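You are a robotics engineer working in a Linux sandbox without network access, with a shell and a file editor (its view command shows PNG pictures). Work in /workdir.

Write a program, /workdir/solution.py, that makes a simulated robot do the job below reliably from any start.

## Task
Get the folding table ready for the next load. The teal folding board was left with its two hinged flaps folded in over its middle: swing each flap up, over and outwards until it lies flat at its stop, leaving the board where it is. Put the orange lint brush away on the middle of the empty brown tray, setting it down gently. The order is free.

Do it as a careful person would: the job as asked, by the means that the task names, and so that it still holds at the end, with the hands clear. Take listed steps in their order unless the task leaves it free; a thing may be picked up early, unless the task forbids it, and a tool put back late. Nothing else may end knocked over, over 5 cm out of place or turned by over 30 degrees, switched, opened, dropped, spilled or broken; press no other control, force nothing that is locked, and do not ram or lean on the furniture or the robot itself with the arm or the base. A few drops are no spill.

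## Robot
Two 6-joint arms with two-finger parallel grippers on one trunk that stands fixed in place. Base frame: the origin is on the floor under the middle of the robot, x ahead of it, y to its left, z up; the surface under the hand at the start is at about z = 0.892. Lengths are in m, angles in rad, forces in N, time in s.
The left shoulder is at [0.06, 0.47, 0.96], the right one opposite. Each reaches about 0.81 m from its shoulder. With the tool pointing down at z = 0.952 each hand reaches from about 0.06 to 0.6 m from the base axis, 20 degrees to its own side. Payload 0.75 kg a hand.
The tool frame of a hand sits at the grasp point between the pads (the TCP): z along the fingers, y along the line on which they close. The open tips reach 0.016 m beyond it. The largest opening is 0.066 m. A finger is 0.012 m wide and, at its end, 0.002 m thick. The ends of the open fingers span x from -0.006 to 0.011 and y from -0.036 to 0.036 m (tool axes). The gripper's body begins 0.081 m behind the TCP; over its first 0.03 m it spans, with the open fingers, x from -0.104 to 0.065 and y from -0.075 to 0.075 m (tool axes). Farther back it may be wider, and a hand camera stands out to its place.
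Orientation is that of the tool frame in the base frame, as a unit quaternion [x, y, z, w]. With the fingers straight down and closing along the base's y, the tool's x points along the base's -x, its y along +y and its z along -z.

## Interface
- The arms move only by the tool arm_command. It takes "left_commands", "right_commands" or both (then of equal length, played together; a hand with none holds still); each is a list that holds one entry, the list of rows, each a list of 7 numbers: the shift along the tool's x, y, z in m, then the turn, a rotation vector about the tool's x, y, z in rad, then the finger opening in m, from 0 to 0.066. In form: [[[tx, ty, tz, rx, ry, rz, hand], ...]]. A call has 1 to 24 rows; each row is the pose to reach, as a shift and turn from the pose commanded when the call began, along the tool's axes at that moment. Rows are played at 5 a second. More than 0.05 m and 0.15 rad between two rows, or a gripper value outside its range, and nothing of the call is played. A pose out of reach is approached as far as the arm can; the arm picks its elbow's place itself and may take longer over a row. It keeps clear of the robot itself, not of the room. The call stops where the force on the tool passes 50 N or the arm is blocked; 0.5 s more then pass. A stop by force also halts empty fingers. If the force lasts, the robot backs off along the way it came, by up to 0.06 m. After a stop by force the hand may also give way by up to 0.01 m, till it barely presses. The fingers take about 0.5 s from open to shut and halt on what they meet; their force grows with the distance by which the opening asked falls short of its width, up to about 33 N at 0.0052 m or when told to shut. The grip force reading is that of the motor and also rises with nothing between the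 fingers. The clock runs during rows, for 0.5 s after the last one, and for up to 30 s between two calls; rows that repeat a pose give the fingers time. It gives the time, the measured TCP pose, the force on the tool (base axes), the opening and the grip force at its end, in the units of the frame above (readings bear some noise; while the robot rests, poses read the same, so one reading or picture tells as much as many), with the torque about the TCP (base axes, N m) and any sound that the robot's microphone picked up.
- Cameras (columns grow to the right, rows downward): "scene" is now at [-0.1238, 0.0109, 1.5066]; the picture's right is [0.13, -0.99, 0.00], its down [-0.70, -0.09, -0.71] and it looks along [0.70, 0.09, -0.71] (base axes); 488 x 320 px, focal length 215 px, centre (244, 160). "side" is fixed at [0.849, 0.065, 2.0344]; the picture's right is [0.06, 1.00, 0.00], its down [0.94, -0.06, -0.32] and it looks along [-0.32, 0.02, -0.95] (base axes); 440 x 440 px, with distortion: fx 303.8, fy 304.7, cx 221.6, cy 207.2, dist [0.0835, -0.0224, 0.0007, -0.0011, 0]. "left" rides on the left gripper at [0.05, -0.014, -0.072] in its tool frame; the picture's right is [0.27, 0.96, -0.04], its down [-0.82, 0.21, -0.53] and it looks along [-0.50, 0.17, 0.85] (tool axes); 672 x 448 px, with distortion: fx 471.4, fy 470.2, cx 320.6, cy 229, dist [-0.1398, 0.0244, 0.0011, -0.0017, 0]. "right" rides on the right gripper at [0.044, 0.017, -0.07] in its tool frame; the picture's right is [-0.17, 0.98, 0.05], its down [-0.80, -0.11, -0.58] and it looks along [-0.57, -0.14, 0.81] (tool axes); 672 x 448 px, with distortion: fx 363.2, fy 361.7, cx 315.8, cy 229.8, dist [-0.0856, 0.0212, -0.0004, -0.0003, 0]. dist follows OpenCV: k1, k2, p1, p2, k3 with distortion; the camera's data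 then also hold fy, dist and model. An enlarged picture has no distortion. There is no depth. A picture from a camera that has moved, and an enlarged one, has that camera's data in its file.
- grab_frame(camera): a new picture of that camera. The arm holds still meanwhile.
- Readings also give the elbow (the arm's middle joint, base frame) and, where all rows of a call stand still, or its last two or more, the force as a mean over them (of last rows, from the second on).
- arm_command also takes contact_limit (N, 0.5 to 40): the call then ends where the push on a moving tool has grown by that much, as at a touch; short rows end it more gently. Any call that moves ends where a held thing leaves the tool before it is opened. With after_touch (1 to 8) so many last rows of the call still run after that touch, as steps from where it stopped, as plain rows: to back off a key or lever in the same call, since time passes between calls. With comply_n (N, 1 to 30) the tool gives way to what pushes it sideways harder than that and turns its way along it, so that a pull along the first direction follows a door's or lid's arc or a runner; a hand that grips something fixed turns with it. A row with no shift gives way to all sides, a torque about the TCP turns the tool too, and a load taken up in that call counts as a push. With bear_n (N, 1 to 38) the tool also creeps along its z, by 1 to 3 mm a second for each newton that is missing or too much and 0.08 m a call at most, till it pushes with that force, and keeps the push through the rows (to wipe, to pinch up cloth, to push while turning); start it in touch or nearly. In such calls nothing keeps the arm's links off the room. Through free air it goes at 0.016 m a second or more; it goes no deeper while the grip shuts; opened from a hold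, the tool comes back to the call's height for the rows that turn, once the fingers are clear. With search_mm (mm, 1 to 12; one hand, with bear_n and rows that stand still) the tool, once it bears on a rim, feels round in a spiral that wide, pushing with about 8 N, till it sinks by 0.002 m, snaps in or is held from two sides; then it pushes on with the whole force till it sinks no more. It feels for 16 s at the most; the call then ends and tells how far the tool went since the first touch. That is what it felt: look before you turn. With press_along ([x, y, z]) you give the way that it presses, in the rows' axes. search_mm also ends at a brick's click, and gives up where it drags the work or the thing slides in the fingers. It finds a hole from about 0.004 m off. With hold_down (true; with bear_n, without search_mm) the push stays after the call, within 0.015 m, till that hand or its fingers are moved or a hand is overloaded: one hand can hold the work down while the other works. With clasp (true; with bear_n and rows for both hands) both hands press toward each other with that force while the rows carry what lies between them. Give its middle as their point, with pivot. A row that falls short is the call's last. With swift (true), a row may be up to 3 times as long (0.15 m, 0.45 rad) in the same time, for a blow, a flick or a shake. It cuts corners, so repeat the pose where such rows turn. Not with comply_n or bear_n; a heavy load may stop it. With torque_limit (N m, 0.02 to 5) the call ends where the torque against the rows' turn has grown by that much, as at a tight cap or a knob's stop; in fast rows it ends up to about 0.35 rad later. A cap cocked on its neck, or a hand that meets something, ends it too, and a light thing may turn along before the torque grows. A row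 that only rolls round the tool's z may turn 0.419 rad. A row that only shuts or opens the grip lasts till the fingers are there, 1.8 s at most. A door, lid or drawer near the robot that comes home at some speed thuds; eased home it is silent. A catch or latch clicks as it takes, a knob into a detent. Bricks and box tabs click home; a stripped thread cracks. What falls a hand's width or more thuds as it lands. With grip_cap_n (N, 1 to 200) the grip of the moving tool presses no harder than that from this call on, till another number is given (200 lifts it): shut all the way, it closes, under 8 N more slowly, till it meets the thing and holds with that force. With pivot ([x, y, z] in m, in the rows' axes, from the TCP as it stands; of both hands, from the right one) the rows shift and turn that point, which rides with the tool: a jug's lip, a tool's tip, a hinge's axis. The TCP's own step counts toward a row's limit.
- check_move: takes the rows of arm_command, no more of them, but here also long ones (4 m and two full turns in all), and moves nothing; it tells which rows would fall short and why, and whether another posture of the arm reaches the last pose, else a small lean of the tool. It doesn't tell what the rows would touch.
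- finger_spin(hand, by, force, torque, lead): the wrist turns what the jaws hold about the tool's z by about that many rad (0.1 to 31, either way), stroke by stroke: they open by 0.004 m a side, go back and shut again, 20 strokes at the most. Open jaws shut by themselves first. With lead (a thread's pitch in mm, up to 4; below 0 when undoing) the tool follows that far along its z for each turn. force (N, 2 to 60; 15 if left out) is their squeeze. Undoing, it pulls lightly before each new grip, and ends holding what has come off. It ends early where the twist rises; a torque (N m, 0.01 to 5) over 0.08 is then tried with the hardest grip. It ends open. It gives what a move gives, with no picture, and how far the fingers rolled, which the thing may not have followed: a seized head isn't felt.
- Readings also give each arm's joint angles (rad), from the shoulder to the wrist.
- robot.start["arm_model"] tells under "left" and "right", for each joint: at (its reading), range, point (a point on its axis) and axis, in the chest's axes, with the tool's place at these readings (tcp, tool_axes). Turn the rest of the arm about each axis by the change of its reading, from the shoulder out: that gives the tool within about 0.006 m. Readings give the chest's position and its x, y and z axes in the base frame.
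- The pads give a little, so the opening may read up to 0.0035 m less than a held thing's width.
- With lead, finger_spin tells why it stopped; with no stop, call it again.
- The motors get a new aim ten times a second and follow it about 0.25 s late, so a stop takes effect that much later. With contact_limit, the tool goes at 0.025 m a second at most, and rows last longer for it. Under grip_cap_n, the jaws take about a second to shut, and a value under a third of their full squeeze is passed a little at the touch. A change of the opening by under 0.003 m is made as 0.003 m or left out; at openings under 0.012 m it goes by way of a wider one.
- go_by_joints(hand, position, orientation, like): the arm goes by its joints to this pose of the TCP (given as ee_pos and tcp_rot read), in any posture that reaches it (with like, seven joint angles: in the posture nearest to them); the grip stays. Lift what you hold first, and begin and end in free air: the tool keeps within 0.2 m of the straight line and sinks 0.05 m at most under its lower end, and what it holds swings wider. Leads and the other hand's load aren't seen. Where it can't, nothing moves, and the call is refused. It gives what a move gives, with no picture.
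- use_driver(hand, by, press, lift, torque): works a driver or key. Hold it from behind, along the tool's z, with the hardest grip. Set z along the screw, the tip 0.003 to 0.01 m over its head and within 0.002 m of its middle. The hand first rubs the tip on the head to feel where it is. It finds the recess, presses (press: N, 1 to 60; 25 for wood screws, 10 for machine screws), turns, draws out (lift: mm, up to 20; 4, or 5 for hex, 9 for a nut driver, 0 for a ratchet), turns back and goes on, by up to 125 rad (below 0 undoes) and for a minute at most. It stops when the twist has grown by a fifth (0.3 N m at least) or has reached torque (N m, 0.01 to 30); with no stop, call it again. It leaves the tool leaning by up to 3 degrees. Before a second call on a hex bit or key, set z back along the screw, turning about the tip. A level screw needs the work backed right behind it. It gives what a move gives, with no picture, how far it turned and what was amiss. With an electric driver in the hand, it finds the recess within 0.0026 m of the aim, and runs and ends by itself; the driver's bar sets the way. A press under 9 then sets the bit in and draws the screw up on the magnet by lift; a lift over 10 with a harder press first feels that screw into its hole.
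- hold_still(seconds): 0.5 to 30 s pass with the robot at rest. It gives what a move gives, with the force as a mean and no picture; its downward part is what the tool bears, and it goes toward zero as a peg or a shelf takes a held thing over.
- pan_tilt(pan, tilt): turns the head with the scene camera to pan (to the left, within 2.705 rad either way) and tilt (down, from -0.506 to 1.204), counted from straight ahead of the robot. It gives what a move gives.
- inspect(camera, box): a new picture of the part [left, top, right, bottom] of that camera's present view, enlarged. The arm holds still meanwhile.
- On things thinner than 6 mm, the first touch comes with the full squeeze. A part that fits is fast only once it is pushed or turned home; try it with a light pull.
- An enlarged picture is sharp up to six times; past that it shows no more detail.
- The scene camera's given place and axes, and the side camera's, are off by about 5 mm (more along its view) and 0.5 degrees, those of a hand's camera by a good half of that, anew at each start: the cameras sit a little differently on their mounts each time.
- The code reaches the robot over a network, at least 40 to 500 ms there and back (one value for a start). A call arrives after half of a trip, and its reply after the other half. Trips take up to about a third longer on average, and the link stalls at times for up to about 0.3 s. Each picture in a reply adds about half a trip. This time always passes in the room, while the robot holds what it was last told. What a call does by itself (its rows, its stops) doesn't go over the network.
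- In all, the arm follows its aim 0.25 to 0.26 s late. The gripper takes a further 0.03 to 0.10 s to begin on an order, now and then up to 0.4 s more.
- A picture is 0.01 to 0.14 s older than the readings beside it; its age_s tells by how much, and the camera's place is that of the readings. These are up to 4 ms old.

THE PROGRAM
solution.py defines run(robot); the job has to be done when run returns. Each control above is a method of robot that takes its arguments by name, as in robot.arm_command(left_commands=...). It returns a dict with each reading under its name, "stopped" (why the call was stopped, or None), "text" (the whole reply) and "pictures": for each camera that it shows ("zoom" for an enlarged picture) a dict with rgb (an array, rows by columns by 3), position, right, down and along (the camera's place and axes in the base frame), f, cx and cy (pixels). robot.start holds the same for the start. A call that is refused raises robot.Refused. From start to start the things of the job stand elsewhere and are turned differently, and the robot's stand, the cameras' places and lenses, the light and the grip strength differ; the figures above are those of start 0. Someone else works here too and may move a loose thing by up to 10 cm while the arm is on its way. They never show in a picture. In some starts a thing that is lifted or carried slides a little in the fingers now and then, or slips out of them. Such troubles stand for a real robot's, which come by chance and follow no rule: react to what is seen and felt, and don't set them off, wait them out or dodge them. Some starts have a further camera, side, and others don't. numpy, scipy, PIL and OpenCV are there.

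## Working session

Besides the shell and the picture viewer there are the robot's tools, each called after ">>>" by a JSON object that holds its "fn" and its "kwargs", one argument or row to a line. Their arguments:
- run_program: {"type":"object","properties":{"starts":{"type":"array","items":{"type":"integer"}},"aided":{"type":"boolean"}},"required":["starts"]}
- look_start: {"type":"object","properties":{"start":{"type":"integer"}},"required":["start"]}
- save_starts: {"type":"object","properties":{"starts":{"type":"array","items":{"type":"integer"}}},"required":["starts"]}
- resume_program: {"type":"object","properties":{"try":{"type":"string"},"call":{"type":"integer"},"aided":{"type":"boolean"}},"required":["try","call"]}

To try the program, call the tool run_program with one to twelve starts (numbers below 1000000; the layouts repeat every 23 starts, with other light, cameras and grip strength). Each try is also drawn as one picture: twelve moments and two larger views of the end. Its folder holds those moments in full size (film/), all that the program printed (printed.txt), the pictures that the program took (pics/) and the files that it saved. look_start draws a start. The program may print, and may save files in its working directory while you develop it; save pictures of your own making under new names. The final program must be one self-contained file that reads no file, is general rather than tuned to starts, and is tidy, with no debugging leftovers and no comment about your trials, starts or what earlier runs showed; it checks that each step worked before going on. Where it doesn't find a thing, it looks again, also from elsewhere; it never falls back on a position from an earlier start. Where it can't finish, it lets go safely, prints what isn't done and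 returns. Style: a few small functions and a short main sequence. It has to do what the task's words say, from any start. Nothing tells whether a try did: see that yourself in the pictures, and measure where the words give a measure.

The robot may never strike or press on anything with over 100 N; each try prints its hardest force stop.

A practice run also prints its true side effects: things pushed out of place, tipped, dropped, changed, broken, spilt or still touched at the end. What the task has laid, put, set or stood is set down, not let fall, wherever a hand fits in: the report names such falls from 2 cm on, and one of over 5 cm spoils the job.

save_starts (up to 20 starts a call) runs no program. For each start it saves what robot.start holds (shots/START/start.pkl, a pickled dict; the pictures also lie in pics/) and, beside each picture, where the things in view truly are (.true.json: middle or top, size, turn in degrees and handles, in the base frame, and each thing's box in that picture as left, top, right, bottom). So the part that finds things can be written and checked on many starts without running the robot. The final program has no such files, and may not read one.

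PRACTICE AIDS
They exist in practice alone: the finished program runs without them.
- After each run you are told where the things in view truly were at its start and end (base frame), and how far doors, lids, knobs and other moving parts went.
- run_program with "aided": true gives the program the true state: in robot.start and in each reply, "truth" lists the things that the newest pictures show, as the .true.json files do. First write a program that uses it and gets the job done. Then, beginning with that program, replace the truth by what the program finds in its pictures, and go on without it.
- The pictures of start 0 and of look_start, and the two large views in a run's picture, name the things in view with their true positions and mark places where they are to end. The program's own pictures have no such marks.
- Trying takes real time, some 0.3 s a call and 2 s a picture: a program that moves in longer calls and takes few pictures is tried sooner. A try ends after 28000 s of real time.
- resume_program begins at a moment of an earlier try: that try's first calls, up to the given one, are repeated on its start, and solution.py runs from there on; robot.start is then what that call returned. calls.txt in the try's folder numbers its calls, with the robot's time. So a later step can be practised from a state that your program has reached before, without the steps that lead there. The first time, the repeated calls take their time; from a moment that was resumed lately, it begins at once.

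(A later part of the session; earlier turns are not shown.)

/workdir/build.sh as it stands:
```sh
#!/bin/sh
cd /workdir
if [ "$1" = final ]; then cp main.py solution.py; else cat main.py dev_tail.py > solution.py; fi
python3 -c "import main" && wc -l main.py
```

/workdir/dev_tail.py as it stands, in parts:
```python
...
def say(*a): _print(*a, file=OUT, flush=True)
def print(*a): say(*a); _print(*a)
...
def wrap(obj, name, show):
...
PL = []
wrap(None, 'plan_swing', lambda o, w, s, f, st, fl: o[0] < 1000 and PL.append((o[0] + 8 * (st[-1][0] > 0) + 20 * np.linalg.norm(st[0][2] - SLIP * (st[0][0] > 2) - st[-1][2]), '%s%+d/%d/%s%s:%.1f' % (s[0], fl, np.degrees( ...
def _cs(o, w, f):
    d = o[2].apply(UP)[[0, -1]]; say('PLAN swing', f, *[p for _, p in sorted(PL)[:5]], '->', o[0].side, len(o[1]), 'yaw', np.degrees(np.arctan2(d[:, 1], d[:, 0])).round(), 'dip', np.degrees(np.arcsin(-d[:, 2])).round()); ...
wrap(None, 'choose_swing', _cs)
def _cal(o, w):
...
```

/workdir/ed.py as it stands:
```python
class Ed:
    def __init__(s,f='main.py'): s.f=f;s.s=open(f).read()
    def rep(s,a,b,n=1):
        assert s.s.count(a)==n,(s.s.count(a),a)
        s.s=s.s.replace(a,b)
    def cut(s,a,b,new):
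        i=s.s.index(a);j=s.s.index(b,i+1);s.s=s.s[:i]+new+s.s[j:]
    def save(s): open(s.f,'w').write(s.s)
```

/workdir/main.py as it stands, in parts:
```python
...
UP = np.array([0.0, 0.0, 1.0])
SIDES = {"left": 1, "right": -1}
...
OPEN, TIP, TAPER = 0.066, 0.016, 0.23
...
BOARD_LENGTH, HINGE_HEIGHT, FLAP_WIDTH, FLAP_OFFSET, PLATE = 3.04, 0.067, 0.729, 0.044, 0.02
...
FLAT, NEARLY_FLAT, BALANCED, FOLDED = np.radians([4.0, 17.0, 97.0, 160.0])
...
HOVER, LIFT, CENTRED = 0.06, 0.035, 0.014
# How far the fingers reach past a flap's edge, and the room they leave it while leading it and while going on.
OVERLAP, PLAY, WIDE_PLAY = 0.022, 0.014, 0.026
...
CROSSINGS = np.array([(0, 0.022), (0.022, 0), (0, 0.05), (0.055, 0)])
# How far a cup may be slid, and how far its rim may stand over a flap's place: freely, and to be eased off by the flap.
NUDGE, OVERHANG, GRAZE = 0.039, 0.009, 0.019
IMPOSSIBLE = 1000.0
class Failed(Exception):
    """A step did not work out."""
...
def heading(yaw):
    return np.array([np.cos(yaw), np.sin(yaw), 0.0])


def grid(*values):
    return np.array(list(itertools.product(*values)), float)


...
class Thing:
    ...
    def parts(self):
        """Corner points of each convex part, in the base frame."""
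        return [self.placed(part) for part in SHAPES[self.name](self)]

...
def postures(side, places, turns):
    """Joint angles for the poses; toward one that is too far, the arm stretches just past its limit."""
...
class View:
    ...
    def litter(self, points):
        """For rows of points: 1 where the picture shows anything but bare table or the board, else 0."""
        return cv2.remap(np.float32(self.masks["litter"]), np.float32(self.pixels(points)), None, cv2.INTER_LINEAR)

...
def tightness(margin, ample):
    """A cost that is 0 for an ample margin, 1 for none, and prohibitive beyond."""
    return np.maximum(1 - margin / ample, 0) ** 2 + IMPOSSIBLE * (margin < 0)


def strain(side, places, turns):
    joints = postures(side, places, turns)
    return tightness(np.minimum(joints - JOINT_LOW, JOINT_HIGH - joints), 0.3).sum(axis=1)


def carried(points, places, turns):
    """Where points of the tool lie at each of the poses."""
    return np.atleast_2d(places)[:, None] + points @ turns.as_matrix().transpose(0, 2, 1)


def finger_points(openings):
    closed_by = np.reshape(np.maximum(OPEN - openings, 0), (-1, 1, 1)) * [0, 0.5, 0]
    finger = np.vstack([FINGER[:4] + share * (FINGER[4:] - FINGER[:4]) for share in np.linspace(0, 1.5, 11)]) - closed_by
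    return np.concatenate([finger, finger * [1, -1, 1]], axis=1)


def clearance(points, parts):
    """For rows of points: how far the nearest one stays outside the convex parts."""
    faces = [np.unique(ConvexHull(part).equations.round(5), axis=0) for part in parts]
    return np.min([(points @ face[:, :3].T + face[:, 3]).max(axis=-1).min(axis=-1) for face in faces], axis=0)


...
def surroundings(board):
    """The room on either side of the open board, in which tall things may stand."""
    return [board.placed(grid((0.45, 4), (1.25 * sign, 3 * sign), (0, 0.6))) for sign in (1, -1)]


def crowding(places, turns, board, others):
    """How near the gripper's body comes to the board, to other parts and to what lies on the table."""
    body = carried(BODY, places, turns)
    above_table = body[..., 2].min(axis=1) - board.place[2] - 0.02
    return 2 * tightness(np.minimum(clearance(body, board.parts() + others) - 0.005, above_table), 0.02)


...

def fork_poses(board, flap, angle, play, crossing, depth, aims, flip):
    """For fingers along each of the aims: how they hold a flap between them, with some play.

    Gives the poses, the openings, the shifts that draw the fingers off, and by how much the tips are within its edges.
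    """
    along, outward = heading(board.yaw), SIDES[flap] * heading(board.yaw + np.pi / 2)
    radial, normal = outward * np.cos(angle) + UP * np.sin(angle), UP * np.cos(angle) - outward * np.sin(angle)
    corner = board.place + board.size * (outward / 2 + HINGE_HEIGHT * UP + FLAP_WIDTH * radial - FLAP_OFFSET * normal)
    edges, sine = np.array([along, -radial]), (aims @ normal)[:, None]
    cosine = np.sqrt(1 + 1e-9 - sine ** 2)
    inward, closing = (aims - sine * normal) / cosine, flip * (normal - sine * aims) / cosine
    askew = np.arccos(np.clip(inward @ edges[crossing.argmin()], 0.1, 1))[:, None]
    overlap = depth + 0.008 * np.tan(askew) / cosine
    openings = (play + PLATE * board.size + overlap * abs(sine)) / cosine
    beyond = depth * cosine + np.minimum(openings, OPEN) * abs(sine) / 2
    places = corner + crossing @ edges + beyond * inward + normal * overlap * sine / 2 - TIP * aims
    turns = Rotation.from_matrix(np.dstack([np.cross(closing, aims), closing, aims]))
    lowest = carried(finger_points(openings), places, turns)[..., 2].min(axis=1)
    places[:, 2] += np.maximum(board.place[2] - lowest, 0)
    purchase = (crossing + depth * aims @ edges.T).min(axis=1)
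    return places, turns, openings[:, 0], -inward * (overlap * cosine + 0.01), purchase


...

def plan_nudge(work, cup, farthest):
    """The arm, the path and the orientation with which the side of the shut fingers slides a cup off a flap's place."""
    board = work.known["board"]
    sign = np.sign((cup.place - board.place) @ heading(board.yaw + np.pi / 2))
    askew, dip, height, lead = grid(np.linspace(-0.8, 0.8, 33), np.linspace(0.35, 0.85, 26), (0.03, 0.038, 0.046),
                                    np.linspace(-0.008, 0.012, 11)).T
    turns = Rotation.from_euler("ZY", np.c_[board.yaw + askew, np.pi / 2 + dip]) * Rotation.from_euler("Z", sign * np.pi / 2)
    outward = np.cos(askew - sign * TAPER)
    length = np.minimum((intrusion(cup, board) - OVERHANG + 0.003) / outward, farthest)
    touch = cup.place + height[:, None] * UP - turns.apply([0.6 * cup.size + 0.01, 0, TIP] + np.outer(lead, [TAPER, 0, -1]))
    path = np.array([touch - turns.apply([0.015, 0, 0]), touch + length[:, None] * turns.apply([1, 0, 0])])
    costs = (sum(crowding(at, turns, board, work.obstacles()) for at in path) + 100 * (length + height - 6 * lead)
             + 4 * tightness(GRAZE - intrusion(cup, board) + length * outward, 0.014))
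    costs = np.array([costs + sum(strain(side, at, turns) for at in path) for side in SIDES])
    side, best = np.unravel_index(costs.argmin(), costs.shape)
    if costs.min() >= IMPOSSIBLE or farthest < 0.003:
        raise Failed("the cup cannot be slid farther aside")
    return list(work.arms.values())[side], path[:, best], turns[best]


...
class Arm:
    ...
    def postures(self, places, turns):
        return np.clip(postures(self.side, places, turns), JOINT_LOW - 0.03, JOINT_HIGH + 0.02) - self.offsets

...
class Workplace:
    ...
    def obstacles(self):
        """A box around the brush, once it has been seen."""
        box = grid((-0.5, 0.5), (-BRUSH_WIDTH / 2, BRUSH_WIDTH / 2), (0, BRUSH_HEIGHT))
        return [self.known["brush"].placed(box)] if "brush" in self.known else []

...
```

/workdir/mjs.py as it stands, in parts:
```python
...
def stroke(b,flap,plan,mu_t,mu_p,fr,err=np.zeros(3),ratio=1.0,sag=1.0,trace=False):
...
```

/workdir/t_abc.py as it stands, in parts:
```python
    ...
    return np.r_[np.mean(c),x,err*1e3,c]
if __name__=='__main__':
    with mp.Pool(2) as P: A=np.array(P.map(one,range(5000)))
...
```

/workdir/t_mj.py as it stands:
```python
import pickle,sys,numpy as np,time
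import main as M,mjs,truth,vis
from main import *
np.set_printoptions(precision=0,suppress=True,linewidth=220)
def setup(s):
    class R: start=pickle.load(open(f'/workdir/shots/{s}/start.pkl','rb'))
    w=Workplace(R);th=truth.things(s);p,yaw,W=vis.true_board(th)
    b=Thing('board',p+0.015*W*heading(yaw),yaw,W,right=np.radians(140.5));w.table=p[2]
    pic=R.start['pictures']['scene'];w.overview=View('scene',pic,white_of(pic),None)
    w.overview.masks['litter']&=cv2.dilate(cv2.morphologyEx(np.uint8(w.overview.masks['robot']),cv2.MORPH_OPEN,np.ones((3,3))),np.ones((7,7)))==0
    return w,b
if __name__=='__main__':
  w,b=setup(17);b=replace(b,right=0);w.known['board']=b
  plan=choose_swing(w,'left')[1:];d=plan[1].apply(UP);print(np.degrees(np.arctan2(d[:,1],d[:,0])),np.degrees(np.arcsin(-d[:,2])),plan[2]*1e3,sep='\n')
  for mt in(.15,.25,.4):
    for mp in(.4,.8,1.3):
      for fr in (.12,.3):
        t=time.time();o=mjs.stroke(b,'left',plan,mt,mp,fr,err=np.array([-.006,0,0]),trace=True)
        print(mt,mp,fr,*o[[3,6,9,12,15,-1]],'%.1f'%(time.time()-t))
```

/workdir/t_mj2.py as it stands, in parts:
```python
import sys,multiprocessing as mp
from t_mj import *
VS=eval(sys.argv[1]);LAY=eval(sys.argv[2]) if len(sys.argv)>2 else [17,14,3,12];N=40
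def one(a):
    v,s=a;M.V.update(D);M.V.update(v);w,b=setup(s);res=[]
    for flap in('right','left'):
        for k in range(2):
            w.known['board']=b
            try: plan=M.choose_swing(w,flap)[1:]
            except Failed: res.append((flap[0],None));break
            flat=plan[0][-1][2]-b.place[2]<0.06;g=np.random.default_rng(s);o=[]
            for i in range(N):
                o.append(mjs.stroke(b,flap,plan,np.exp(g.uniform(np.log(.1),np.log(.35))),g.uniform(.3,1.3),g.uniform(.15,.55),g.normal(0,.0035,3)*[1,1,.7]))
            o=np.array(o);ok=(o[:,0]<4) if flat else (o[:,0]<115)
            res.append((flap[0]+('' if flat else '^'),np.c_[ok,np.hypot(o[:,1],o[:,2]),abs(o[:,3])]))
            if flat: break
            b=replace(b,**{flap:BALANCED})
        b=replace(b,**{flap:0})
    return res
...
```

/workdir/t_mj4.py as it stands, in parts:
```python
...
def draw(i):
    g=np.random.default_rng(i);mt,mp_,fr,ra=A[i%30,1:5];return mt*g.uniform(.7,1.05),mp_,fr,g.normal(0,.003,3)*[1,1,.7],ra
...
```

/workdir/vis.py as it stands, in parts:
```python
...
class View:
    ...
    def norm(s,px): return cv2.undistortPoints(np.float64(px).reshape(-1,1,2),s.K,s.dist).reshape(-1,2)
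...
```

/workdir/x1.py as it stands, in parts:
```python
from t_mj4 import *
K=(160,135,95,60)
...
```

```bash
cd /workdir && cp main_013.py main.py && python3 - <<'E'
from ed import Ed
e=Ed()
e.cut("# How far the fingers reach past a flap's edge","# How far a cup may be slid",'''# The room that the fingers leave a flap while leading it, and while going on.
PLAY, WIDE_PLAY = 0.014, 0.026
# Where the finger that bears a flap has its tip, from the near outer corner: along the board and toward the hinge.
# It goes on, reaches in deeper and slips outward as the flap rises, so as to lift it rather than shove the board.
GOING_ON, LIFTING, UPRIGHT = np.array([(0.017, 0.018), (0.027, 0.026), (0.027, 0.013)])
LANDINGS = np.array([(0.015, 0.024), (0.035, 0.015), (0.015, 0.052), (0.065, 0.015)])
V = dict(K=60, on=GOING_ON, lift=LIFTING, top=UPRIGHT, span=0.7)
''')
e.cut("def fork_poses(","def plan_nudge(",'''def fork_poses(board, flap, angle, play, tip, aims, flip):
    """For fingers along each of the aims, with a flap between them: poses, openings and shifts that draw them off."""
    along, outward = heading(board.yaw), SIDES[flap] * heading(board.yaw + np.pi / 2)
    radial, normal = outward * np.cos(angle) + UP * np.sin(angle), UP * np.cos(angle) - outward * np.sin(angle)
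    corner = board.place + board.size * (outward / 2 + HINGE_HEIGHT * UP + FLAP_WIDTH * radial - FLAP_OFFSET * normal)
    edges, below = np.array([along, -radial]), normal if normal[2] < 0 else -normal
    sine = (aims @ below)[:, None]
    cosine = np.sqrt(1 + 1e-9 - sine ** 2)
    inward, closing = (aims - sine * below) / cosine, (below - sine * aims) / cosine
    askew = np.arccos(np.clip(inward @ edges.T, 0.05, 1))
    overlap = (tip / np.cos(askew) + 0.008 * np.tan(askew)).min(axis=1, keepdims=True)
    room, slant = play + PLATE * board.size, overlap * sine / cosine
    openings = (room + abs(slant)) / cosine
    places = corner + tip @ edges + below * (room / 2 + np.maximum(slant, 0)) - closing * openings / 2 - TIP * aims
    turns = Rotation.from_matrix(np.dstack([np.cross(flip * closing, aims), flip * closing, aims]))
    lowest = carried(finger_points(openings), places, turns)[..., 2].min(axis=1)
    places[:, 2] += np.maximum(board.place[2] - lowest, 0)
    return places, turns, openings[:, 0], -inward * (overlap + 0.01)


def plan_swing(work, side, flap, stations, flip):
    """The least cost of leading a flap through stations (angle, play, tip), and the fingers' aim at each."""
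    board = work.known["board"]
    others = surroundings(board) + work.obstacles()
    aims = Rotation.from_euler("ZY", grid(np.linspace(-1.5, 1.5, 31), np.linspace(0.1, 1.2, 12))).apply([1, 0, 0])
    fixed = [part for part, name in zip(board.parts(), ("middle", *SIDES)) if name != flap]
    totals, before, links = np.zeros(len(aims)), None, []
    for index, (angle, play, tip) in enumerate(stations):
        places, turns, openings, away = fork_poses(board, flap, angle, play, tip, aims, flip)
        joints = postures(side, places, turns)
        if index:
            steps = totals[:, None] + 2 * cdist(before, joints, "sqeuclidean")
            totals, links = steps.min(axis=0), [steps.argmin(axis=0)] + links
        totals += tightness(OPEN - openings, 0.04) + V['K'] * (openings - play) * (angle > BALANCED + 0.25)
        for at in [places] if 0 < index < len(stations) - 1 else [places, places + away]:
            fingers = carried(finger_points(openings), at, turns)
            in_litter = work.overview.litter(fingers) * (fingers[..., 2] < board.place[2] + 0.025)
            totals += (strain(side, at, turns) + crowding(at, turns, replace(board, **{flap: angle}), others)
                       + 4 * tightness(clearance(fingers, fixed + others) - 0.003, 0.01) + 7 * in_litter.mean(axis=1))
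        if totals.min() >= IMPOSSIBLE:
            return IMPOSSIBLE, None
        before = joints
    chosen = list(itertools.accumulate(links, lambda later, link: link[later], initial=totals.argmin()))
    return totals.min(), aims[chosen[::-1]]


def choose_swing(work, flap):
    """The arm and the path that lay a flap flat or, where that is too far for one arm, stand it upright."""
    board, plans = work.known["board"], []
    start = getattr(board, flap)
    GOING_ON, LIFTING, UPRIGHT = [np.array(V[k]) for k in ('on', 'lift', 'top')]
    strokes = [(0, tip) for tip in LANDINGS] + [(BALANCED - 0.06, UPRIGHT)] * int(start > BALANCED + 0.25)
    for (end, landing), side, flip in itertools.product(strokes, SIDES, (1, -1)):
        angles = np.linspace(start, end, int((start - end) / 0.18) + 2)
        rising = UPRIGHT + np.outer(np.clip((angles - BALANCED) / V['span'], 0, 1), LIFTING - UPRIGHT)
        stations = [(start, WIDE_PLAY, GOING_ON if start > np.pi / 2 else landing),
                    *zip(angles, itertools.repeat(PLAY), np.where(angles[:, None] > np.pi / 2, rising, landing))]
        cost, aims = plan_swing(work, side, flap, stations, flip)
        plans.append((cost + 8 * (end > 0), side, stations, aims, flip))
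    cost, side, stations, aims, flip = min(plans, key=lambda plan: plan[0])
    if cost >= IMPOSSIBLE:
        raise Failed(f"no hand gets at the {flap} flap")
    places, turns, openings, aways = zip(*[fork_poses(board, flap, *station, aim[None], flip)
                                           for station, aim in zip(stations, aims)])
    return work.arms[side], np.vstack(places), Rotation.concatenate(turns), np.hstack(openings), np.vstack(aways)


''')
e.save()
e=Ed('dev_tail.py')
e.cut("wrap(None, 'plan_swing'","wrap(None, 'choose_swing'",'''wrap(None, 'plan_swing', lambda o, w, s, f, st, fl: o[0] < 1000 and PL.append((o[0] + 8 * (st[-1][0] > 0), '%s%+d/%s:%.1f' % (s[0], fl, '^' if st[-1][0] > 0 else 'esES'[abs(LANDINGS - st[-1][2]).sum(1).argmin()], o[0]))))
def _cs(o, w, f):
    d = o[2].apply(UP)[[*range(0, len(o[1]) - 1, 3), -1]]; say('PLAN swing', f, *[p for _, p in sorted(PL)[:4]], 'yaw/dip', *['%.0f/%.0f' % tuple(np.degrees([np.arctan2(v[1], v[0]) - w.known['board'].yaw, np.arcsin(-v[2])])) for v in d], 'open %.0f' % (o[3].max() * 1e3)); PL.clear()
''')
e.save()
E
./build.sh; python3 t_plan2.py s | cut -c1-170
```

```text
860 main.py
 0 y=0.37 PLAN swing right l+1/^:1.5 l-1/^:2.5 l-1/e:15.7 l-1/E:16.8 yaw/dip -87/40 -82/57 -65/63 open 30 3.6s
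 0 y=0.37 PLAN swing right l-1/e:12.5 l-1/E:13.8 l-1/s:15.7 l+1/e:17.0 yaw/dip 10/17 -7/46 10/46 16/46 27/46 open 56 2.5s
 0 y=0.37 PLAN swing left l-1/^:3.0 l+1/^:4.0 l+1/E:17.2 l-1/e:17.2 yaw/dip 73/34 73/40 67/63 67/63 open 36 3.9s
 0 y=0.37 PLAN swing left l+1/E:11.0 l+1/e:11.1 l+1/s:12.4 l-1/E:13.3 yaw/dip -24/17 -24/46 -24/46 -24/46 -24/46 open 55 2.4s
 1 y=0.10 PLAN swing right l+1/^:2.6 l-1/^:5.3 yaw/dip -82/40 -65/52 -54/46 open 33 2.7s
 1 y=0.10 PLAN swing right r+1/e:13.6 r+1/E:15.3 r-1/e:15.9 r-1/E:16.5 yaw/dip 26/34 9/29 9/46 15/46 15/46 open 50 3.5s
 1 y=0.10 PLAN swing left l-1/^:8.6 l+1/^:9.1 l-1/e:21.8 l-1/E:23.5 yaw/dip 9/34 15/29 21/40 32/40 open 47 3.8s
 1 y=0.10 PLAN swing left l-1/e:12.8 l-1/E:13.8 l+1/e:15.7 l+1/E:15.9 yaw/dip -19/52 3/29 9/40 3/46 9/46 open 49 2.4s
 2 y=0.16 PLAN swing right l+1/^:1.9 l-1/^:4.4 l-1/E:20.4 l-1/e:21.7 yaw/dip -93/40 -82/57 -64/57 open 30 3.2s
 2 y=0.16 PLAN swing right r+1/e:15.9 l-1/E:16.2 l-1/e:17.7 r-1/e:17.7 yaw/dip 27/29 16/23 16/40 22/46 22/46 open 53 4.0s
 2 y=0.16 PLAN swing left l-1/^:6.1 l+1/^:6.2 l-1/E:21.0 l-1/e:21.1 yaw/dip 22/34 27/23 22/40 33/40 open 45 3.9s
 2 y=0.16 PLAN swing left l-1/E:13.8 l-1/e:14.6 l+1/s:17.8 l-1/s:17.9 yaw/dip -30/57 4/40 4/46 16/46 27/46 open 56 2.5s
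 3 y=-0.40 PLAN swing right r+1/^:1.5 r-1/^:1.6 r-1/E:13.6 r+1/e:14.1 yaw/dip -59/34 -53/52 -47/57 open 30 3.6s
 3 y=-0.40 PLAN swing right r-1/E:10.3 r-1/e:10.9 r+1/E:13.3 r+1/e:13.5 yaw/dip 27/11 16/46 16/46 16/46 22/46 open 54 2.4s
 3 y=-0.40 PLAN swing left r-1/^:2.9 r+1/^:5.3 r+1/E:17.2 r+1/e:17.7 yaw/dip 90/29 90/40 79/63 73/63 open 33 3.8s
 3 y=-0.40 PLAN swing left r+1/E:11.9 r+1/e:12.4 r+1/s:14.2 r-1/e:16.9 yaw/dip -18/11 -13/57 -18/46 -18/46 -7/46 open 49 2.4s
 4 y=0.02 PLAN swing right l+1/^:2.6 l-1/^:3.8 yaw/dip -75/40 -52/46 -46/40 open 36 2.7s
 4 y=0.02 PLAN swing right r+1/e:13.4 r+1/E:14.7 r-1/e:17.0 r-1/E:17.3 yaw/dip 29/52 17/29 6/34 6/46 6/46 open 48 3.3s
 4 y=0.02 PLAN swing left r-1/^:6.7 r+1/^:7.1 l-1/^:8.1 l+1/^:10.6 yaw/dip 74/40 57/40 40/34 40/23 open 51 5.5s
 4 y=0.02 PLAN swing left l-1/e:13.6 l+1/e:14.6 l-1/E:15.4 l+1/E:16.6 yaw/dip -17/52 6/29 6/40 -0/46 -6/52 open 60 2.8s
 5 y=0.36 PLAN swing right l+1/^:1.7 l-1/^:3.6 l-1/E:16.6 l-1/e:18.3 yaw/dip -92/40 -87/57 -64/63 open 30 3.4s
 5 y=0.36 PLAN swing right l-1/E:13.0 l-1/e:14.3 l-1/s:18.0 l+1/E:19.5 yaw/dip 11/11 5/52 5/46 -6/46 -18/46 open 53 2.4s
 5 y=0.36 PLAN swing left l-1/^:3.0 l+1/^:3.5 l-1/e:17.0 l-1/E:17.5 yaw/dip 68/29 68/34 68/63 68/63 open 34 3.8s
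 5 y=0.36 PLAN swing left l+1/E:12.1 l+1/s:13.0 l+1/e:13.0 l-1/E:13.7 yaw/dip -29/11 -35/46 -24/46 -18/46 -18/46 open 53 2.4s
 6 y=-0.32 PLAN swing right r+1/^:1.4 r-1/^:1.4 r-1/e:13.8 r+1/e:15.6 yaw/dip -43/29 -32/40 -26/46 open 30 3.5s
 6 y=-0.32 PLAN swing right r-1/e:10.2 r-1/s:12.0 r+1/e:13.6 r-1/E:15.2 yaw/dip 31/11 37/46 31/46 31/46 31/46 open 58 2.5s
 6 y=-0.32 PLAN swing left r-1/^:3.0 r+1/^:6.1 r+1/E:19.7 r+1/e:21.3 yaw/dip 89/29 89/40 66/63 54/63 open 33 3.9s
 6 y=-0.32 PLAN swing left r+1/E:14.2 r+1/e:15.6 r+1/s:18.1 r-1/E:20.1 yaw/dip -3/11 14/46 3/46 8/46 14/46 open 51 2.4s
 7 y=0.10 PLAN swing right l+1/^:2.0 l-1/^:3.8 l-1/E:20.9 l-1/e:22.8 yaw/dip -87/40 -75/52 -64/52 open 31 3.4s
 7 y=0.10 PLAN swing right r+1/e:13.2 r+1/E:14.2 r-1/e:15.8 r-1/E:16.0 yaw/dip 28/46 16/23 11/34 11/46 16/46 open 51 4.0s
 7 y=0.10 PLAN swing left l-1/^:5.9 l+1/^:6.0 l-1/e:19.6 l-1/E:20.5 yaw/dip 22/34 28/23 28/46 39/46 open 45 5.6s
 7 y=0.10 PLAN swing left l-1/e:13.3 l-1/E:13.5 l+1/E:16.0 l+1/e:16.9 yaw/dip -18/57 11/23 11/34 11/46 11/52 open 62 2.8s
 8 y=0.10 PLAN swing right l+1/^:2.2 l-1/^:3.7 yaw/dip -85/40 -67/52 -56/46 open 34 2.8s
 8 y=0.10 PLAN swing right r+1/e:13.7 r+1/E:15.2 r-1/e:15.7 r-1/E:15.8 yaw/dip 30/34 7/23 7/40 7/46 13/46 open 51 3.5s
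 8 y=0.10 PLAN swing left l-1/^:7.0 l+1/^:8.0 l-1/e:19.7 l-1/E:21.5 yaw/dip 7/34 19/23 19/34 24/40 open 47 3.9s
 8 y=0.10 PLAN swing left l-1/e:12.2 l-1/E:13.3 l+1/E:15.5 l+1/e:15.6 yaw/dip -16/52 -4/29 7/34 7/46 7/46 open 49 2.5s
 9 y=0.09 PLAN swing right l+1/^:2.2 l-1/^:2.9 yaw/dip -83/40 -54/52 -37/40 open 32 3.0s
 9 y=0.09 PLAN swing right r+1/e:13.4 r+1/E:14.3 r-1/e:15.8 r-1/E:16.0 yaw/dip 26/34 14/17 9/29 9/46 20/46 open 53 3.7s
 9 y=0.09 PLAN swing left l-1/^:5.6 l+1/^:6.8 l-1/e:18.0 l-1/E:19.3 yaw/dip 20/34 26/23 20/40 32/40 open 46 5.1s
 9 y=0.09 PLAN swing left l-1/e:12.0 l+1/e:12.1 l+1/E:12.4 l-1/E:12.6 yaw/dip -14/40 3/23 9/34 14/40 9/46 open 51 2.4s
10 y=0.15 PLAN swing right l+1/^:1.9 l-1/^:4.5 l-1/E:20.3 l-1/e:22.6 yaw/dip -86/40 -75/57 -57/57 open 30 3.1s
10 y=0.15 PLAN swing right r+1/e:14.8 l-1/E:16.2 r-1/e:17.2 r+1/E:17.5 yaw/dip 28/29 23/23 17/40 23/46 23/46 open 54 4.0s
10 y=0.15 PLAN swing left l-1/^:5.7 l+1/^:5.8 l-1/e:20.1 l-1/E:20.3 yaw/dip 23/34 28/23 23/40 34/40 open 45 3.9s
10 y=0.15 PLAN swing left l+1/e:13.4 l-1/E:13.9 l+1/s:14.0 l-1/e:14.2 yaw/dip -40/23 -52/46 -46/46 -40/46 -40/46 open 64 2.5s
11 y=0.12 PLAN swing right l+1/^:2.1 l-1/^:4.0 l-1/E:29.0 yaw/dip -85/40 -56/52 -45/46 open 31 3.0s
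11 y=0.12 PLAN swing right r+1/e:14.5 r+1/E:16.3 r-1/e:17.1 r+1/s:17.5 yaw/dip 36/29 18/23 18/40 18/46 24/46 open 60 3.8s
11 y=0.12 PLAN swing left l-1/^:6.2 l+1/^:8.2 l-1/E:22.2 l-1/e:23.1 yaw/dip 18/34 30/23 24/40 30/46 open 46 4.0s
11 y=0.12 PLAN swing left l-1/E:14.5 l+1/E:14.9 l+1/e:15.6 l-1/e:16.2 yaw/dip -33/46 7/40 1/46 1/46 1/46 open 51 2.5s
12 y=0.18 PLAN swing right l+1/^:2.2 l-1/^:4.4 l-1/e:17.5 l-1/E:17.7 yaw/dip -91/40 -85/57 -68/63 open 29 3.3s
12 y=0.18 PLAN swing right l-1/e:13.4 l-1/E:14.0 r+1/e:16.6 r-1/e:19.1 yaw/dip -22/23 -22/46 -5/40 -10/46 -10/46 open 49 4.1s
12 y=0.18 PLAN swing left l+1/^:5.5 l-1/^:5.5 l-1/e:18.4 l-1/E:20.4 yaw/dip 41/40 47/34 47/57 58/57 open 48 3.9s
12 y=0.18 PLAN swing left l-1/e:12.3 l-1/E:13.7 l+1/e:14.8 l-1/s:15.9 yaw/dip -10/57 7/29 13/40 13/46 13/46 open 50 2.4s
13 y=0.37 PLAN swing right l+1/^:1.5 l-1/^:2.7 l-1/e:14.5 l-1/E:14.7 yaw/dip -87/40 -81/57 -70/63 open 30 3.5s
13 y=0.37 PLAN swing right l-1/e:11.2 l-1/E:11.7 l-1/s:13.2 l+1/e:16.1 yaw/dip 11/17 -7/46 11/46 16/46 16/46 open 51 2.5s
13 y=0.37 PLAN swing left l-1/^:2.9 l+1/^:3.7 l+1/E:16.8 l+1/e:16.9 yaw/dip 74/34 74/40 74/63 74/63 open 36 3.9s
13 y=0.37 PLAN swing left l+1/e:10.9 l+1/E:11.0 l+1/s:12.8 l-1/E:13.1 yaw/dip -24/17 -18/46 -18/46 -18/46 -18/46 open 52 2.4s
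14 y=0.06 PLAN swing right l+1/^:2.2 l-1/^:3.9 yaw/dip -85/40 -68/52 -57/46 open 34 3.0s
14 y=0.06 PLAN swing right r+1/e:13.3 r+1/E:14.1 r-1/e:16.0 r-1/E:16.4 yaw/dip 29/46 12/23 6/34 6/46 12/46 open 50 3.6s
14 y=0.06 PLAN swing left l-1/^:7.2 l+1/^:8.1 r-1/^:13.4 r+1/^:14.0 yaw/dip 6/34 18/23 18/34 24/40 open 47 5.6s
14 y=0.06 PLAN swing left l-1/E:13.9 l-1/e:14.6 l+1/E:16.2 l+1/e:18.0 yaw/dip -34/52 1/40 1/46 6/46 24/46 open 54 2.8s
15 y=0.13 PLAN swing right l+1/^:2.0 l-1/^:2.9 l-1/E:18.4 l-1/e:20.2 yaw/dip -88/40 -76/52 -59/52 open 31 3.3s
15 y=0.13 PLAN swing right r+1/e:13.6 r+1/E:14.9 l-1/E:15.7 r-1/e:16.1 yaw/dip 33/34 16/23 10/34 10/46 21/46 open 56 4.0s
15 y=0.13 PLAN swing left l-1/^:5.2 l+1/^:5.7 l-1/e:18.9 l-1/E:19.6 yaw/dip 33/34 38/29 38/52 44/57 open 45 4.8s
15 y=0.13 PLAN swing left l-1/e:13.1 l-1/E:13.1 l+1/E:14.5 l+1/e:14.9 yaw/dip -13/52 4/23 10/34 16/40 16/52 open 64 2.4s
16 y=0.13 PLAN swing right l+1/^:2.8 l-1/^:5.3 l-1/e:20.6 l-1/E:20.6 yaw/dip -91/40 -91/52 -74/57 open 29 3.2s
16 y=0.13 PLAN swing right r+1/e:13.5 r+1/E:15.2 l-1/e:15.8 r-1/e:16.0 yaw/dip 35/46 12/29 12/46 12/46 12/46 open 53 4.1s
16 y=0.13 PLAN swing left l+1/^:7.8 l-1/^:8.0 l-1/e:20.9 l-1/E:22.6 yaw/dip 24/34 35/29 41/57 52/57 open 45 4.0s
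16 y=0.13 PLAN swing left l-1/e:12.3 l-1/E:13.5 l-1/s:16.4 l+1/e:17.4 yaw/dip -22/57 7/29 7/40 7/46 12/46 open 49 2.4s
17 y=0.06 PLAN swing right l+1/^:3.1 l-1/^:5.0 yaw/dip -74/40 -45/46 -39/40 open 32 2.8s
17 y=0.06 PLAN swing right r+1/e:13.6 r+1/E:14.7 r-1/e:16.5 r-1/E:16.7 yaw/dip 35/46 18/29 12/40 12/46 18/46 open 53 3.5s
17 y=0.06 PLAN swing left l-1/^:8.1 l+1/^:11.2 l-1/e:22.4 l+1/e:25.0 yaw/dip 7/34 18/23 18/34 24/40 open 47 5.3s
17 y=0.06 PLAN swing left l+1/e:12.8 l-1/e:13.9 l+1/s:15.1 l+1/E:18.5 yaw/dip -39/23 -39/46 -39/46 -39/46 -39/46 open 63 2.5s
18 y=0.13 PLAN swing right l+1/^:1.9 l-1/^:4.9 l-1/e:27.8 l-1/E:30.0 yaw/dip -83/40 -77/52 -54/57 open 30 3.3s
18 y=0.13 PLAN swing right r+1/e:13.8 r-1/e:16.6 r+1/s:17.2 r+1/E:19.1 yaw/dip 32/34 15/23 9/34 9/46 20/46 open 53 4.0s
18 y=0.13 PLAN swing left l-1/^:5.9 l+1/^:6.0 l-1/e:20.3 l+1/e:20.6 yaw/dip 20/34 32/23 26/46 38/46 open 46 3.9s
18 y=0.13 PLAN swing left l+1/e:12.7 l+1/s:13.9 l-1/e:14.1 l-1/E:14.6 yaw/dip -37/23 -48/46 -48/46 -37/46 -43/46 open 66 2.5s
19 y=0.11 PLAN swing right l+1/^:2.7 l-1/^:5.3 l-1/E:31.1 yaw/dip -74/40 -51/52 -40/46 open 30 2.9s
19 y=0.11 PLAN swing right r+1/e:15.3 r-1/e:17.8 r+1/E:17.9 r-1/E:18.3 yaw/dip 35/29 23/29 23/46 23/46 29/46 open 59 3.7s
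19 y=0.11 PLAN swing left l-1/^:7.3 l+1/^:9.3 l-1/e:20.2 l-1/E:21.9 yaw/dip 12/34 23/23 17/34 29/34 open 46 4.0s
19 y=0.11 PLAN swing left l+1/e:11.8 l+1/E:12.3 l-1/e:12.5 l-1/E:13.4 yaw/dip -40/23 -34/46 -34/46 -34/46 -34/46 open 61 2.5s
```

```bash
cd /workdir && python3 - <<'E'
from ed import Ed
e=Ed()
e.rep("""    turns = Rotation.from_matrix(np.dstack([np.cross(flip * closing, aims), flip * closing, aims]))
""","""    closing *= flip * normal @ below
    turns = Rotation.from_matrix(np.dstack([np.cross(closing, aims), closing, aims]))
""")
e.save()
E
./build.sh; python3 t_plan2.py s | cut -c1-170 | sed -e 's/PLAN swing //' -e 's/yaw.dip/|/' | awk '{o=$1" "$2" "$3" "$4" "$5; f=0; for(i=5;i<=NF;i++){if($i=="|")f=1; if(f)o=o" "$i}; print o}'
```

```text
861 main.py
0 y=0.37 right l+1/e:4.7 l+1/E:5.9 | -87/40 -76/57 -19/69 16/57 21/46 27/46 open 56 3.5s
0 y=0.37 left l-1/e:6.4 l-1/E:6.4 | 73/34 73/40 50/63 10/69 -24/57 -19/46 -19/46 open 52 3.9s
1 y=0.10 right l+1/^:2.6 l-1/^:5.3 | -82/40 -65/52 -54/46 open 33 2.7s
1 y=0.10 right r-1/e:2.6 r+1/e:2.6 | 21/29 15/40 15/46 15/46 15/46 open 50 3.5s
1 y=0.10 left l+1/e:12.1 l-1/e:12.1 | 9/34 15/34 21/34 15/46 3/46 3/46 9/46 open 49 3.8s
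2 y=0.16 right l+1/E:7.4 l+1/e:9.0 | -93/40 -76/57 -41/57 -13/46 -13/46 -19/46 open 53 3.2s
2 y=0.16 left l+1/E:10.4 l+1/e:11.6 | 22/34 27/29 22/40 10/52 -1/52 4/52 4/52 open 60 3.8s
3 y=-0.40 right r+1/E:4.0 r+1/e:4.7 | -59/34 -53/52 -13/63 22/57 16/46 22/46 open 54 3.6s
3 y=-0.40 left r-1/E:5.7 r-1/e:6.2 | 90/29 90/40 56/63 4/69 -24/52 -18/46 -7/46 open 49 3.8s
4 y=0.02 right l+1/^:2.6 l-1/^:3.8 | -75/40 -52/46 -46/40 open 36 2.7s
4 y=0.02 right r-1/e:2.9 r+1/e:3.6 | 11/23 6/29 -0/40 -0/46 6/46 open 48 3.3s
4 y=0.02 left l-1/e:11.8 l-1/E:13.5 | -0/34 11/23 11/17 17/23 17/29 11/46 -0/52 open 61 5.6s
5 y=0.36 right l+1/E:5.2 l+1/e:6.5 | -92/40 -75/57 -24/63 5/52 -1/46 -18/46 open 53 3.4s
5 y=0.36 left l-1/E:7.5 l+1/E:7.9 | 68/29 62/34 34/57 5/63 -12/52 -12/52 -12/52 open 63 3.8s
6 y=-0.32 right r+1/e:4.2 r-1/e:5.6 | -43/29 -32/40 -9/52 8/52 20/46 31/46 open 58 3.4s
6 y=-0.32 left r-1/E:7.6 r-1/e:8.9 | 89/29 89/40 54/63 3/63 -9/46 3/46 14/46 open 51 3.8s
7 y=0.10 right l+1/E:8.2 l+1/^:2.0 | -87/40 -70/57 -41/57 -12/46 -18/46 -24/46 open 57 3.3s
7 y=0.10 left l+1/E:9.7 l+1/e:9.9 | 22/34 28/29 22/40 11/52 -1/52 -1/52 -1/52 open 60 5.4s
8 y=0.10 right l+1/^:2.2 l-1/^:3.7 | -85/40 -67/52 -56/46 open 34 2.7s
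8 y=0.10 right r+1/e:2.7 r-1/e:2.8 | 19/11 7/17 1/29 7/46 13/46 open 50 3.5s
8 y=0.10 left l-1/e:10.3 l-1/E:10.4 | 7/34 19/23 19/29 19/29 19/29 7/46 -4/52 open 60 3.9s
9 y=0.09 right l+1/^:2.2 l-1/^:2.9 | -83/40 -54/52 -37/40 open 32 3.0s
9 y=0.09 right r+1/e:2.0 r-1/e:2.2 | 9/6 -3/11 -3/29 9/46 20/46 open 53 3.6s
9 y=0.09 left l-1/e:8.5 l-1/E:8.6 | 20/34 26/23 14/23 20/23 20/23 9/40 9/52 open 61 5.0s
10 y=0.15 right l+1/E:7.7 l+1/^:1.9 | -86/40 -69/57 -35/57 -12/46 -17/46 -23/46 open 56 3.1s
10 y=0.15 left l+1/E:10.1 l-1/E:10.7 | 23/34 28/29 17/40 11/46 6/46 17/46 28/46 open 56 3.9s
11 y=0.12 right l+1/^:2.1 l-1/^:4.0 | -85/40 -56/52 -45/46 open 31 3.0s
11 y=0.12 right r+1/e:2.2 r-1/e:2.5 | 18/6 7/11 7/29 13/46 24/46 open 54 3.8s
11 y=0.12 left l-1/E:10.2 l-1/e:12.4 | 18/34 30/23 18/40 13/46 1/46 1/46 1/52 open 58 4.0s
12 y=0.18 right l+1/e:5.3 l+1/E:5.7 | -91/40 -79/57 -39/63 -5/52 -5/46 -10/46 open 49 3.3s
12 y=0.18 left l+1/e:8.8 l+1/E:9.8 | 41/40 41/29 24/40 13/46 7/46 7/46 13/46 open 50 3.9s
13 y=0.37 right l+1/e:3.5 l+1/E:3.8 | -87/40 -75/57 -24/69 16/57 22/46 22/46 open 54 3.5s
13 y=0.37 left l-1/e:6.1 l-1/E:6.2 | 74/34 74/40 51/63 11/69 -24/57 -18/46 -18/46 open 52 3.9s
14 y=0.06 right l+1/^:2.2 l-1/^:3.9 | -85/40 -68/52 -57/46 open 34 3.0s
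14 y=0.06 right r+1/e:2.8 r-1/e:2.8 | 6/6 -5/11 -5/29 6/46 12/52 open 62 3.5s
14 y=0.06 left l-1/E:11.3 l+1/E:12.0 | 6/34 18/23 18/34 12/52 -5/52 -5/52 -5/52 open 60 5.6s
15 y=0.13 right l+1/E:6.4 l+1/e:8.8 | -88/40 -70/57 -30/52 -7/40 -19/46 -25/46 open 58 3.4s
15 y=0.13 left l-1/E:8.8 l+1/E:9.0 | 33/34 33/23 16/40 10/46 -2/46 -2/46 -2/52 open 59 4.9s
16 y=0.13 right l+1/e:8.1 l+1/E:8.3 | -91/40 -85/57 -45/63 -11/52 -16/46 -22/46 open 55 3.2s
16 y=0.13 left l+1/e:11.0 l+1/E:11.7 | 24/34 35/29 24/40 12/46 1/46 7/46 12/46 open 49 4.1s
17 y=0.06 right l+1/^:3.1 l-1/^:5.0 | -74/40 -45/46 -39/40 open 32 2.8s
17 y=0.06 right r-1/e:2.3 r+1/e:2.4 | 12/23 7/34 12/46 12/46 18/46 open 52 3.5s
17 y=0.06 left l-1/e:11.2 l-1/s:13.1 | 7/34 18/23 12/40 -16/52 -34/52 -39/46 -39/46 open 63 5.4s
18 y=0.13 right l+1/^:1.9 l-1/^:4.9 | -83/40 -77/52 -54/57 open 30 3.2s
18 y=0.13 right r-1/e:2.5 r+1/e:2.5 | 20/17 15/23 9/34 9/46 20/46 open 53 4.1s
18 y=0.13 left l-1/e:10.7 l+1/E:10.9 | 20/34 32/29 20/57 -20/69 -48/57 -37/46 -43/46 open 66 4.0s
19 y=0.11 right l+1/^:2.7 l-1/^:5.3 | -74/40 -51/52 -40/46 open 30 2.9s
19 y=0.11 right r+1/e:3.0 r-1/e:3.1 | 23/11 17/17 12/29 17/46 17/46 open 51 3.8s
19 y=0.11 left l-1/e:10.0 l-1/E:10.2 | 12/34 23/23 17/40 -11/52 -28/52 -34/46 -34/46 open 59 4.0s
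```

```bash
cd /workdir && python3 - <<'E'
from ed import Ed
e=Ed('t_mj2.py')
e.rep("from t_mj import *","from t_mj4 import *")
e.rep("np.exp(g.uniform(np.log(.1),np.log(.35))),g.uniform(.3,1.3),g.uniform(.15,.55),g.normal(0,.0035,3)*[1,1,.7]","*draw(i+30*s)")
e.rep("[17,14,3,12];N=40","[17,4,3,12];N=30")
e.save()
E
time python3 t_mj2.py "[{},dict(K=20),dict(K=0),dict(K=20,span=.5),dict(K=20,lift=(.027,.032)),dict(K=20,lift=(.032,.028),top=(.027,.011)),dict(K=20,lift=(.022,.026),top=(.022,.013))]"
```

```text
{} fail 0.7% move mean 4.6 p95 14 | r^:0/4 r:0/4 l:0/5 | r^:0/4 r:0/3 l:0/5 | r:0/3 l:1/4 | r:0/7 l:1/8
{'K': 20} fail 1.7% move mean 5.1 p95 16 | r^:0/4 r:0/4 l:3/10 | r^:0/4 r:0/3 l:0/4 | r:0/3 l:1/4 | r:0/7 l:1/8
{'K': 0} fail 5.0% move mean 6.6 p95 19 | r^:0/4 r:0/4 l:12/18 | r^:0/3 r:0/3 l:1/9 | r:0/4 l:1/5 | r:0/8 l:1/9
{'K': 20, 'span': 0.5} fail 1.7% move mean 5.2 p95 15 | r^:0/5 r:0/4 l:3/11 | r^:0/5 r:0/3 l:0/5 | r:0/3 l:1/5 | r:0/6 l:1/8
{'K': 20, 'lift': (0.027, 0.032)} fail 1.3% move mean 5.3 p95 15 | r^:0/4 r:0/4 l:2/10 | r^:0/4 r:0/3 l:0/5 | r:0/3 l:1/5 | r:0/7 l:1/9
{'K': 20, 'lift': (0.032, 0.028), 'top': (0.027, 0.011)} fail 1.0% move mean 4.7 p95 14 | r^:0/4 r:0/4 l:0/6 | r^:0/3 r:0/3 l:0/4 | r:0/3 l:2/5 | r:0/7 l:1/8
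{'K': 20, 'lift': (0.022, 0.026), 'top': (0.022, 0.013)} fail 1.3% move mean 5.2 p95 14 | r^:0/4 r:0/4 l:2/10 | r^:0/4 r:0/3 l:0/5 | r:0/3 l:1/5 | r:0/8 l:1/8
real	5m4.710s
user	10m1.114s
sys	0m0.620s
```

```bash
cd /workdir && cat > t_mj5.py <<'E'
from t_mj4 import *
def one(s):
    w,b=setup(s);out=[]
    for flap in('right','left'):
        for k in range(2):
            w.known['board']=b;plan=M.choose_swing(w,flap)[1:];flat=plan[0][-1][2]-b.place[2]<0.06;g=np.random.default_rng(s);mv=[];rel=[]
            for i in range(30):
                a=g.uniform(.3,.8),g.uniform(.4,1.3),g.uniform(.1,.5),g.normal(0,.004,3)*[1,1,.7],1.5
                o=mjs.stroke(b,flap,plan,*a,trace=True);mv.append(np.hypot(*o[-1,1:3]));drop=-np.diff(o[:,0]);d=drop[o[1:,0]<2].max() if o[-1,0]<2 else 0;rel.append(d)
                if o[-1,0]>(4 if flat else 110) or mv[-1]>15 or d>25: out.append('   %d %s %.2f %.1f %.2f'%(s,flap,*a[:3])+' %s %s %s'%(a[3]*1e3,o[:,0].astype(int),o[-1,1:]))
            out.append('%d %s move %.0f/%.0f release %.0f/%.0f'%(s,flap,np.median(mv),max(mv),np.median(rel),max(rel)))
            if flat: break
            b=replace(b,**{flap:BALANCED})
        b=replace(b,**{flap:0})
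    return '\n'.join(out)
if __name__=='__main__':
    with mp.Pool(2) as P: print('\n'.join(P.map(one,[0,2,3,4,9,12,17,18])))
E
python3 t_mj5.py | sed 's/  */ /g'
```

```text
0 right move 1/6 release 10/14
0 left move 1/7 release 9/14
2 right move 7/10 release 13/22
2 left move 5/7 release 13/22
3 right move 1/4 release 11/16
3 left move 1/4 release 11/15
4 right move 0/1 release 0/0
4 right move 2/5 release 9/14
4 left move 3/6 release 10/19
9 right move 0/4 release 0/0
9 right move 3/6 release 8/12
9 left move 4/8 release 8/13
 12 right 0.31 1.3 0.15 [ 7. 2. -2.] [143 143 138 128 117 106 95 86 65 55 44 33 23 14 11 11 0 0] [ 8. 16. -3.]
12 right move 4/18 release 10/19
12 left move 4/14 release 10/18
 17 right 0.78 1.0 0.10 [ 1. 11. -1.] [142 142 142 133 124 114 104 102 143] [0. 0. 0.]
17 right move 0/1 release 0/0
17 right move 1/7 release 10/14
17 left move 3/8 release 12/16
18 right move 0/1 release 0/0
18 right move 0/7 release 9/12
18 left move 2/11 release 10/15
```

```bash
cd /workdir && python3 - <<'E'
from ed import Ed
e=Ed()
e.rep("V = dict(K=60, on=GOING_ON, lift=LIFTING, top=UPRIGHT, span=0.7)\n","")
e.rep("    GOING_ON, LIFTING, UPRIGHT = [np.array(V[k]) for k in ('on', 'lift', 'top')]\n","")
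e.rep("V['span']","0.7")
e.rep("V['K']","60")
e.rep("(0.027, 0.026), (0.027, 0.013)","(0.029, 0.026), (0.027, 0.013)")
e.rep("plans.append((cost + 8 * (end > 0), side","plans.append((cost + 8 * (end > 0) + 20 * np.linalg.norm(landing - UPRIGHT), side")
e.save()
E
./build.sh
```

```text
859 main.py
```

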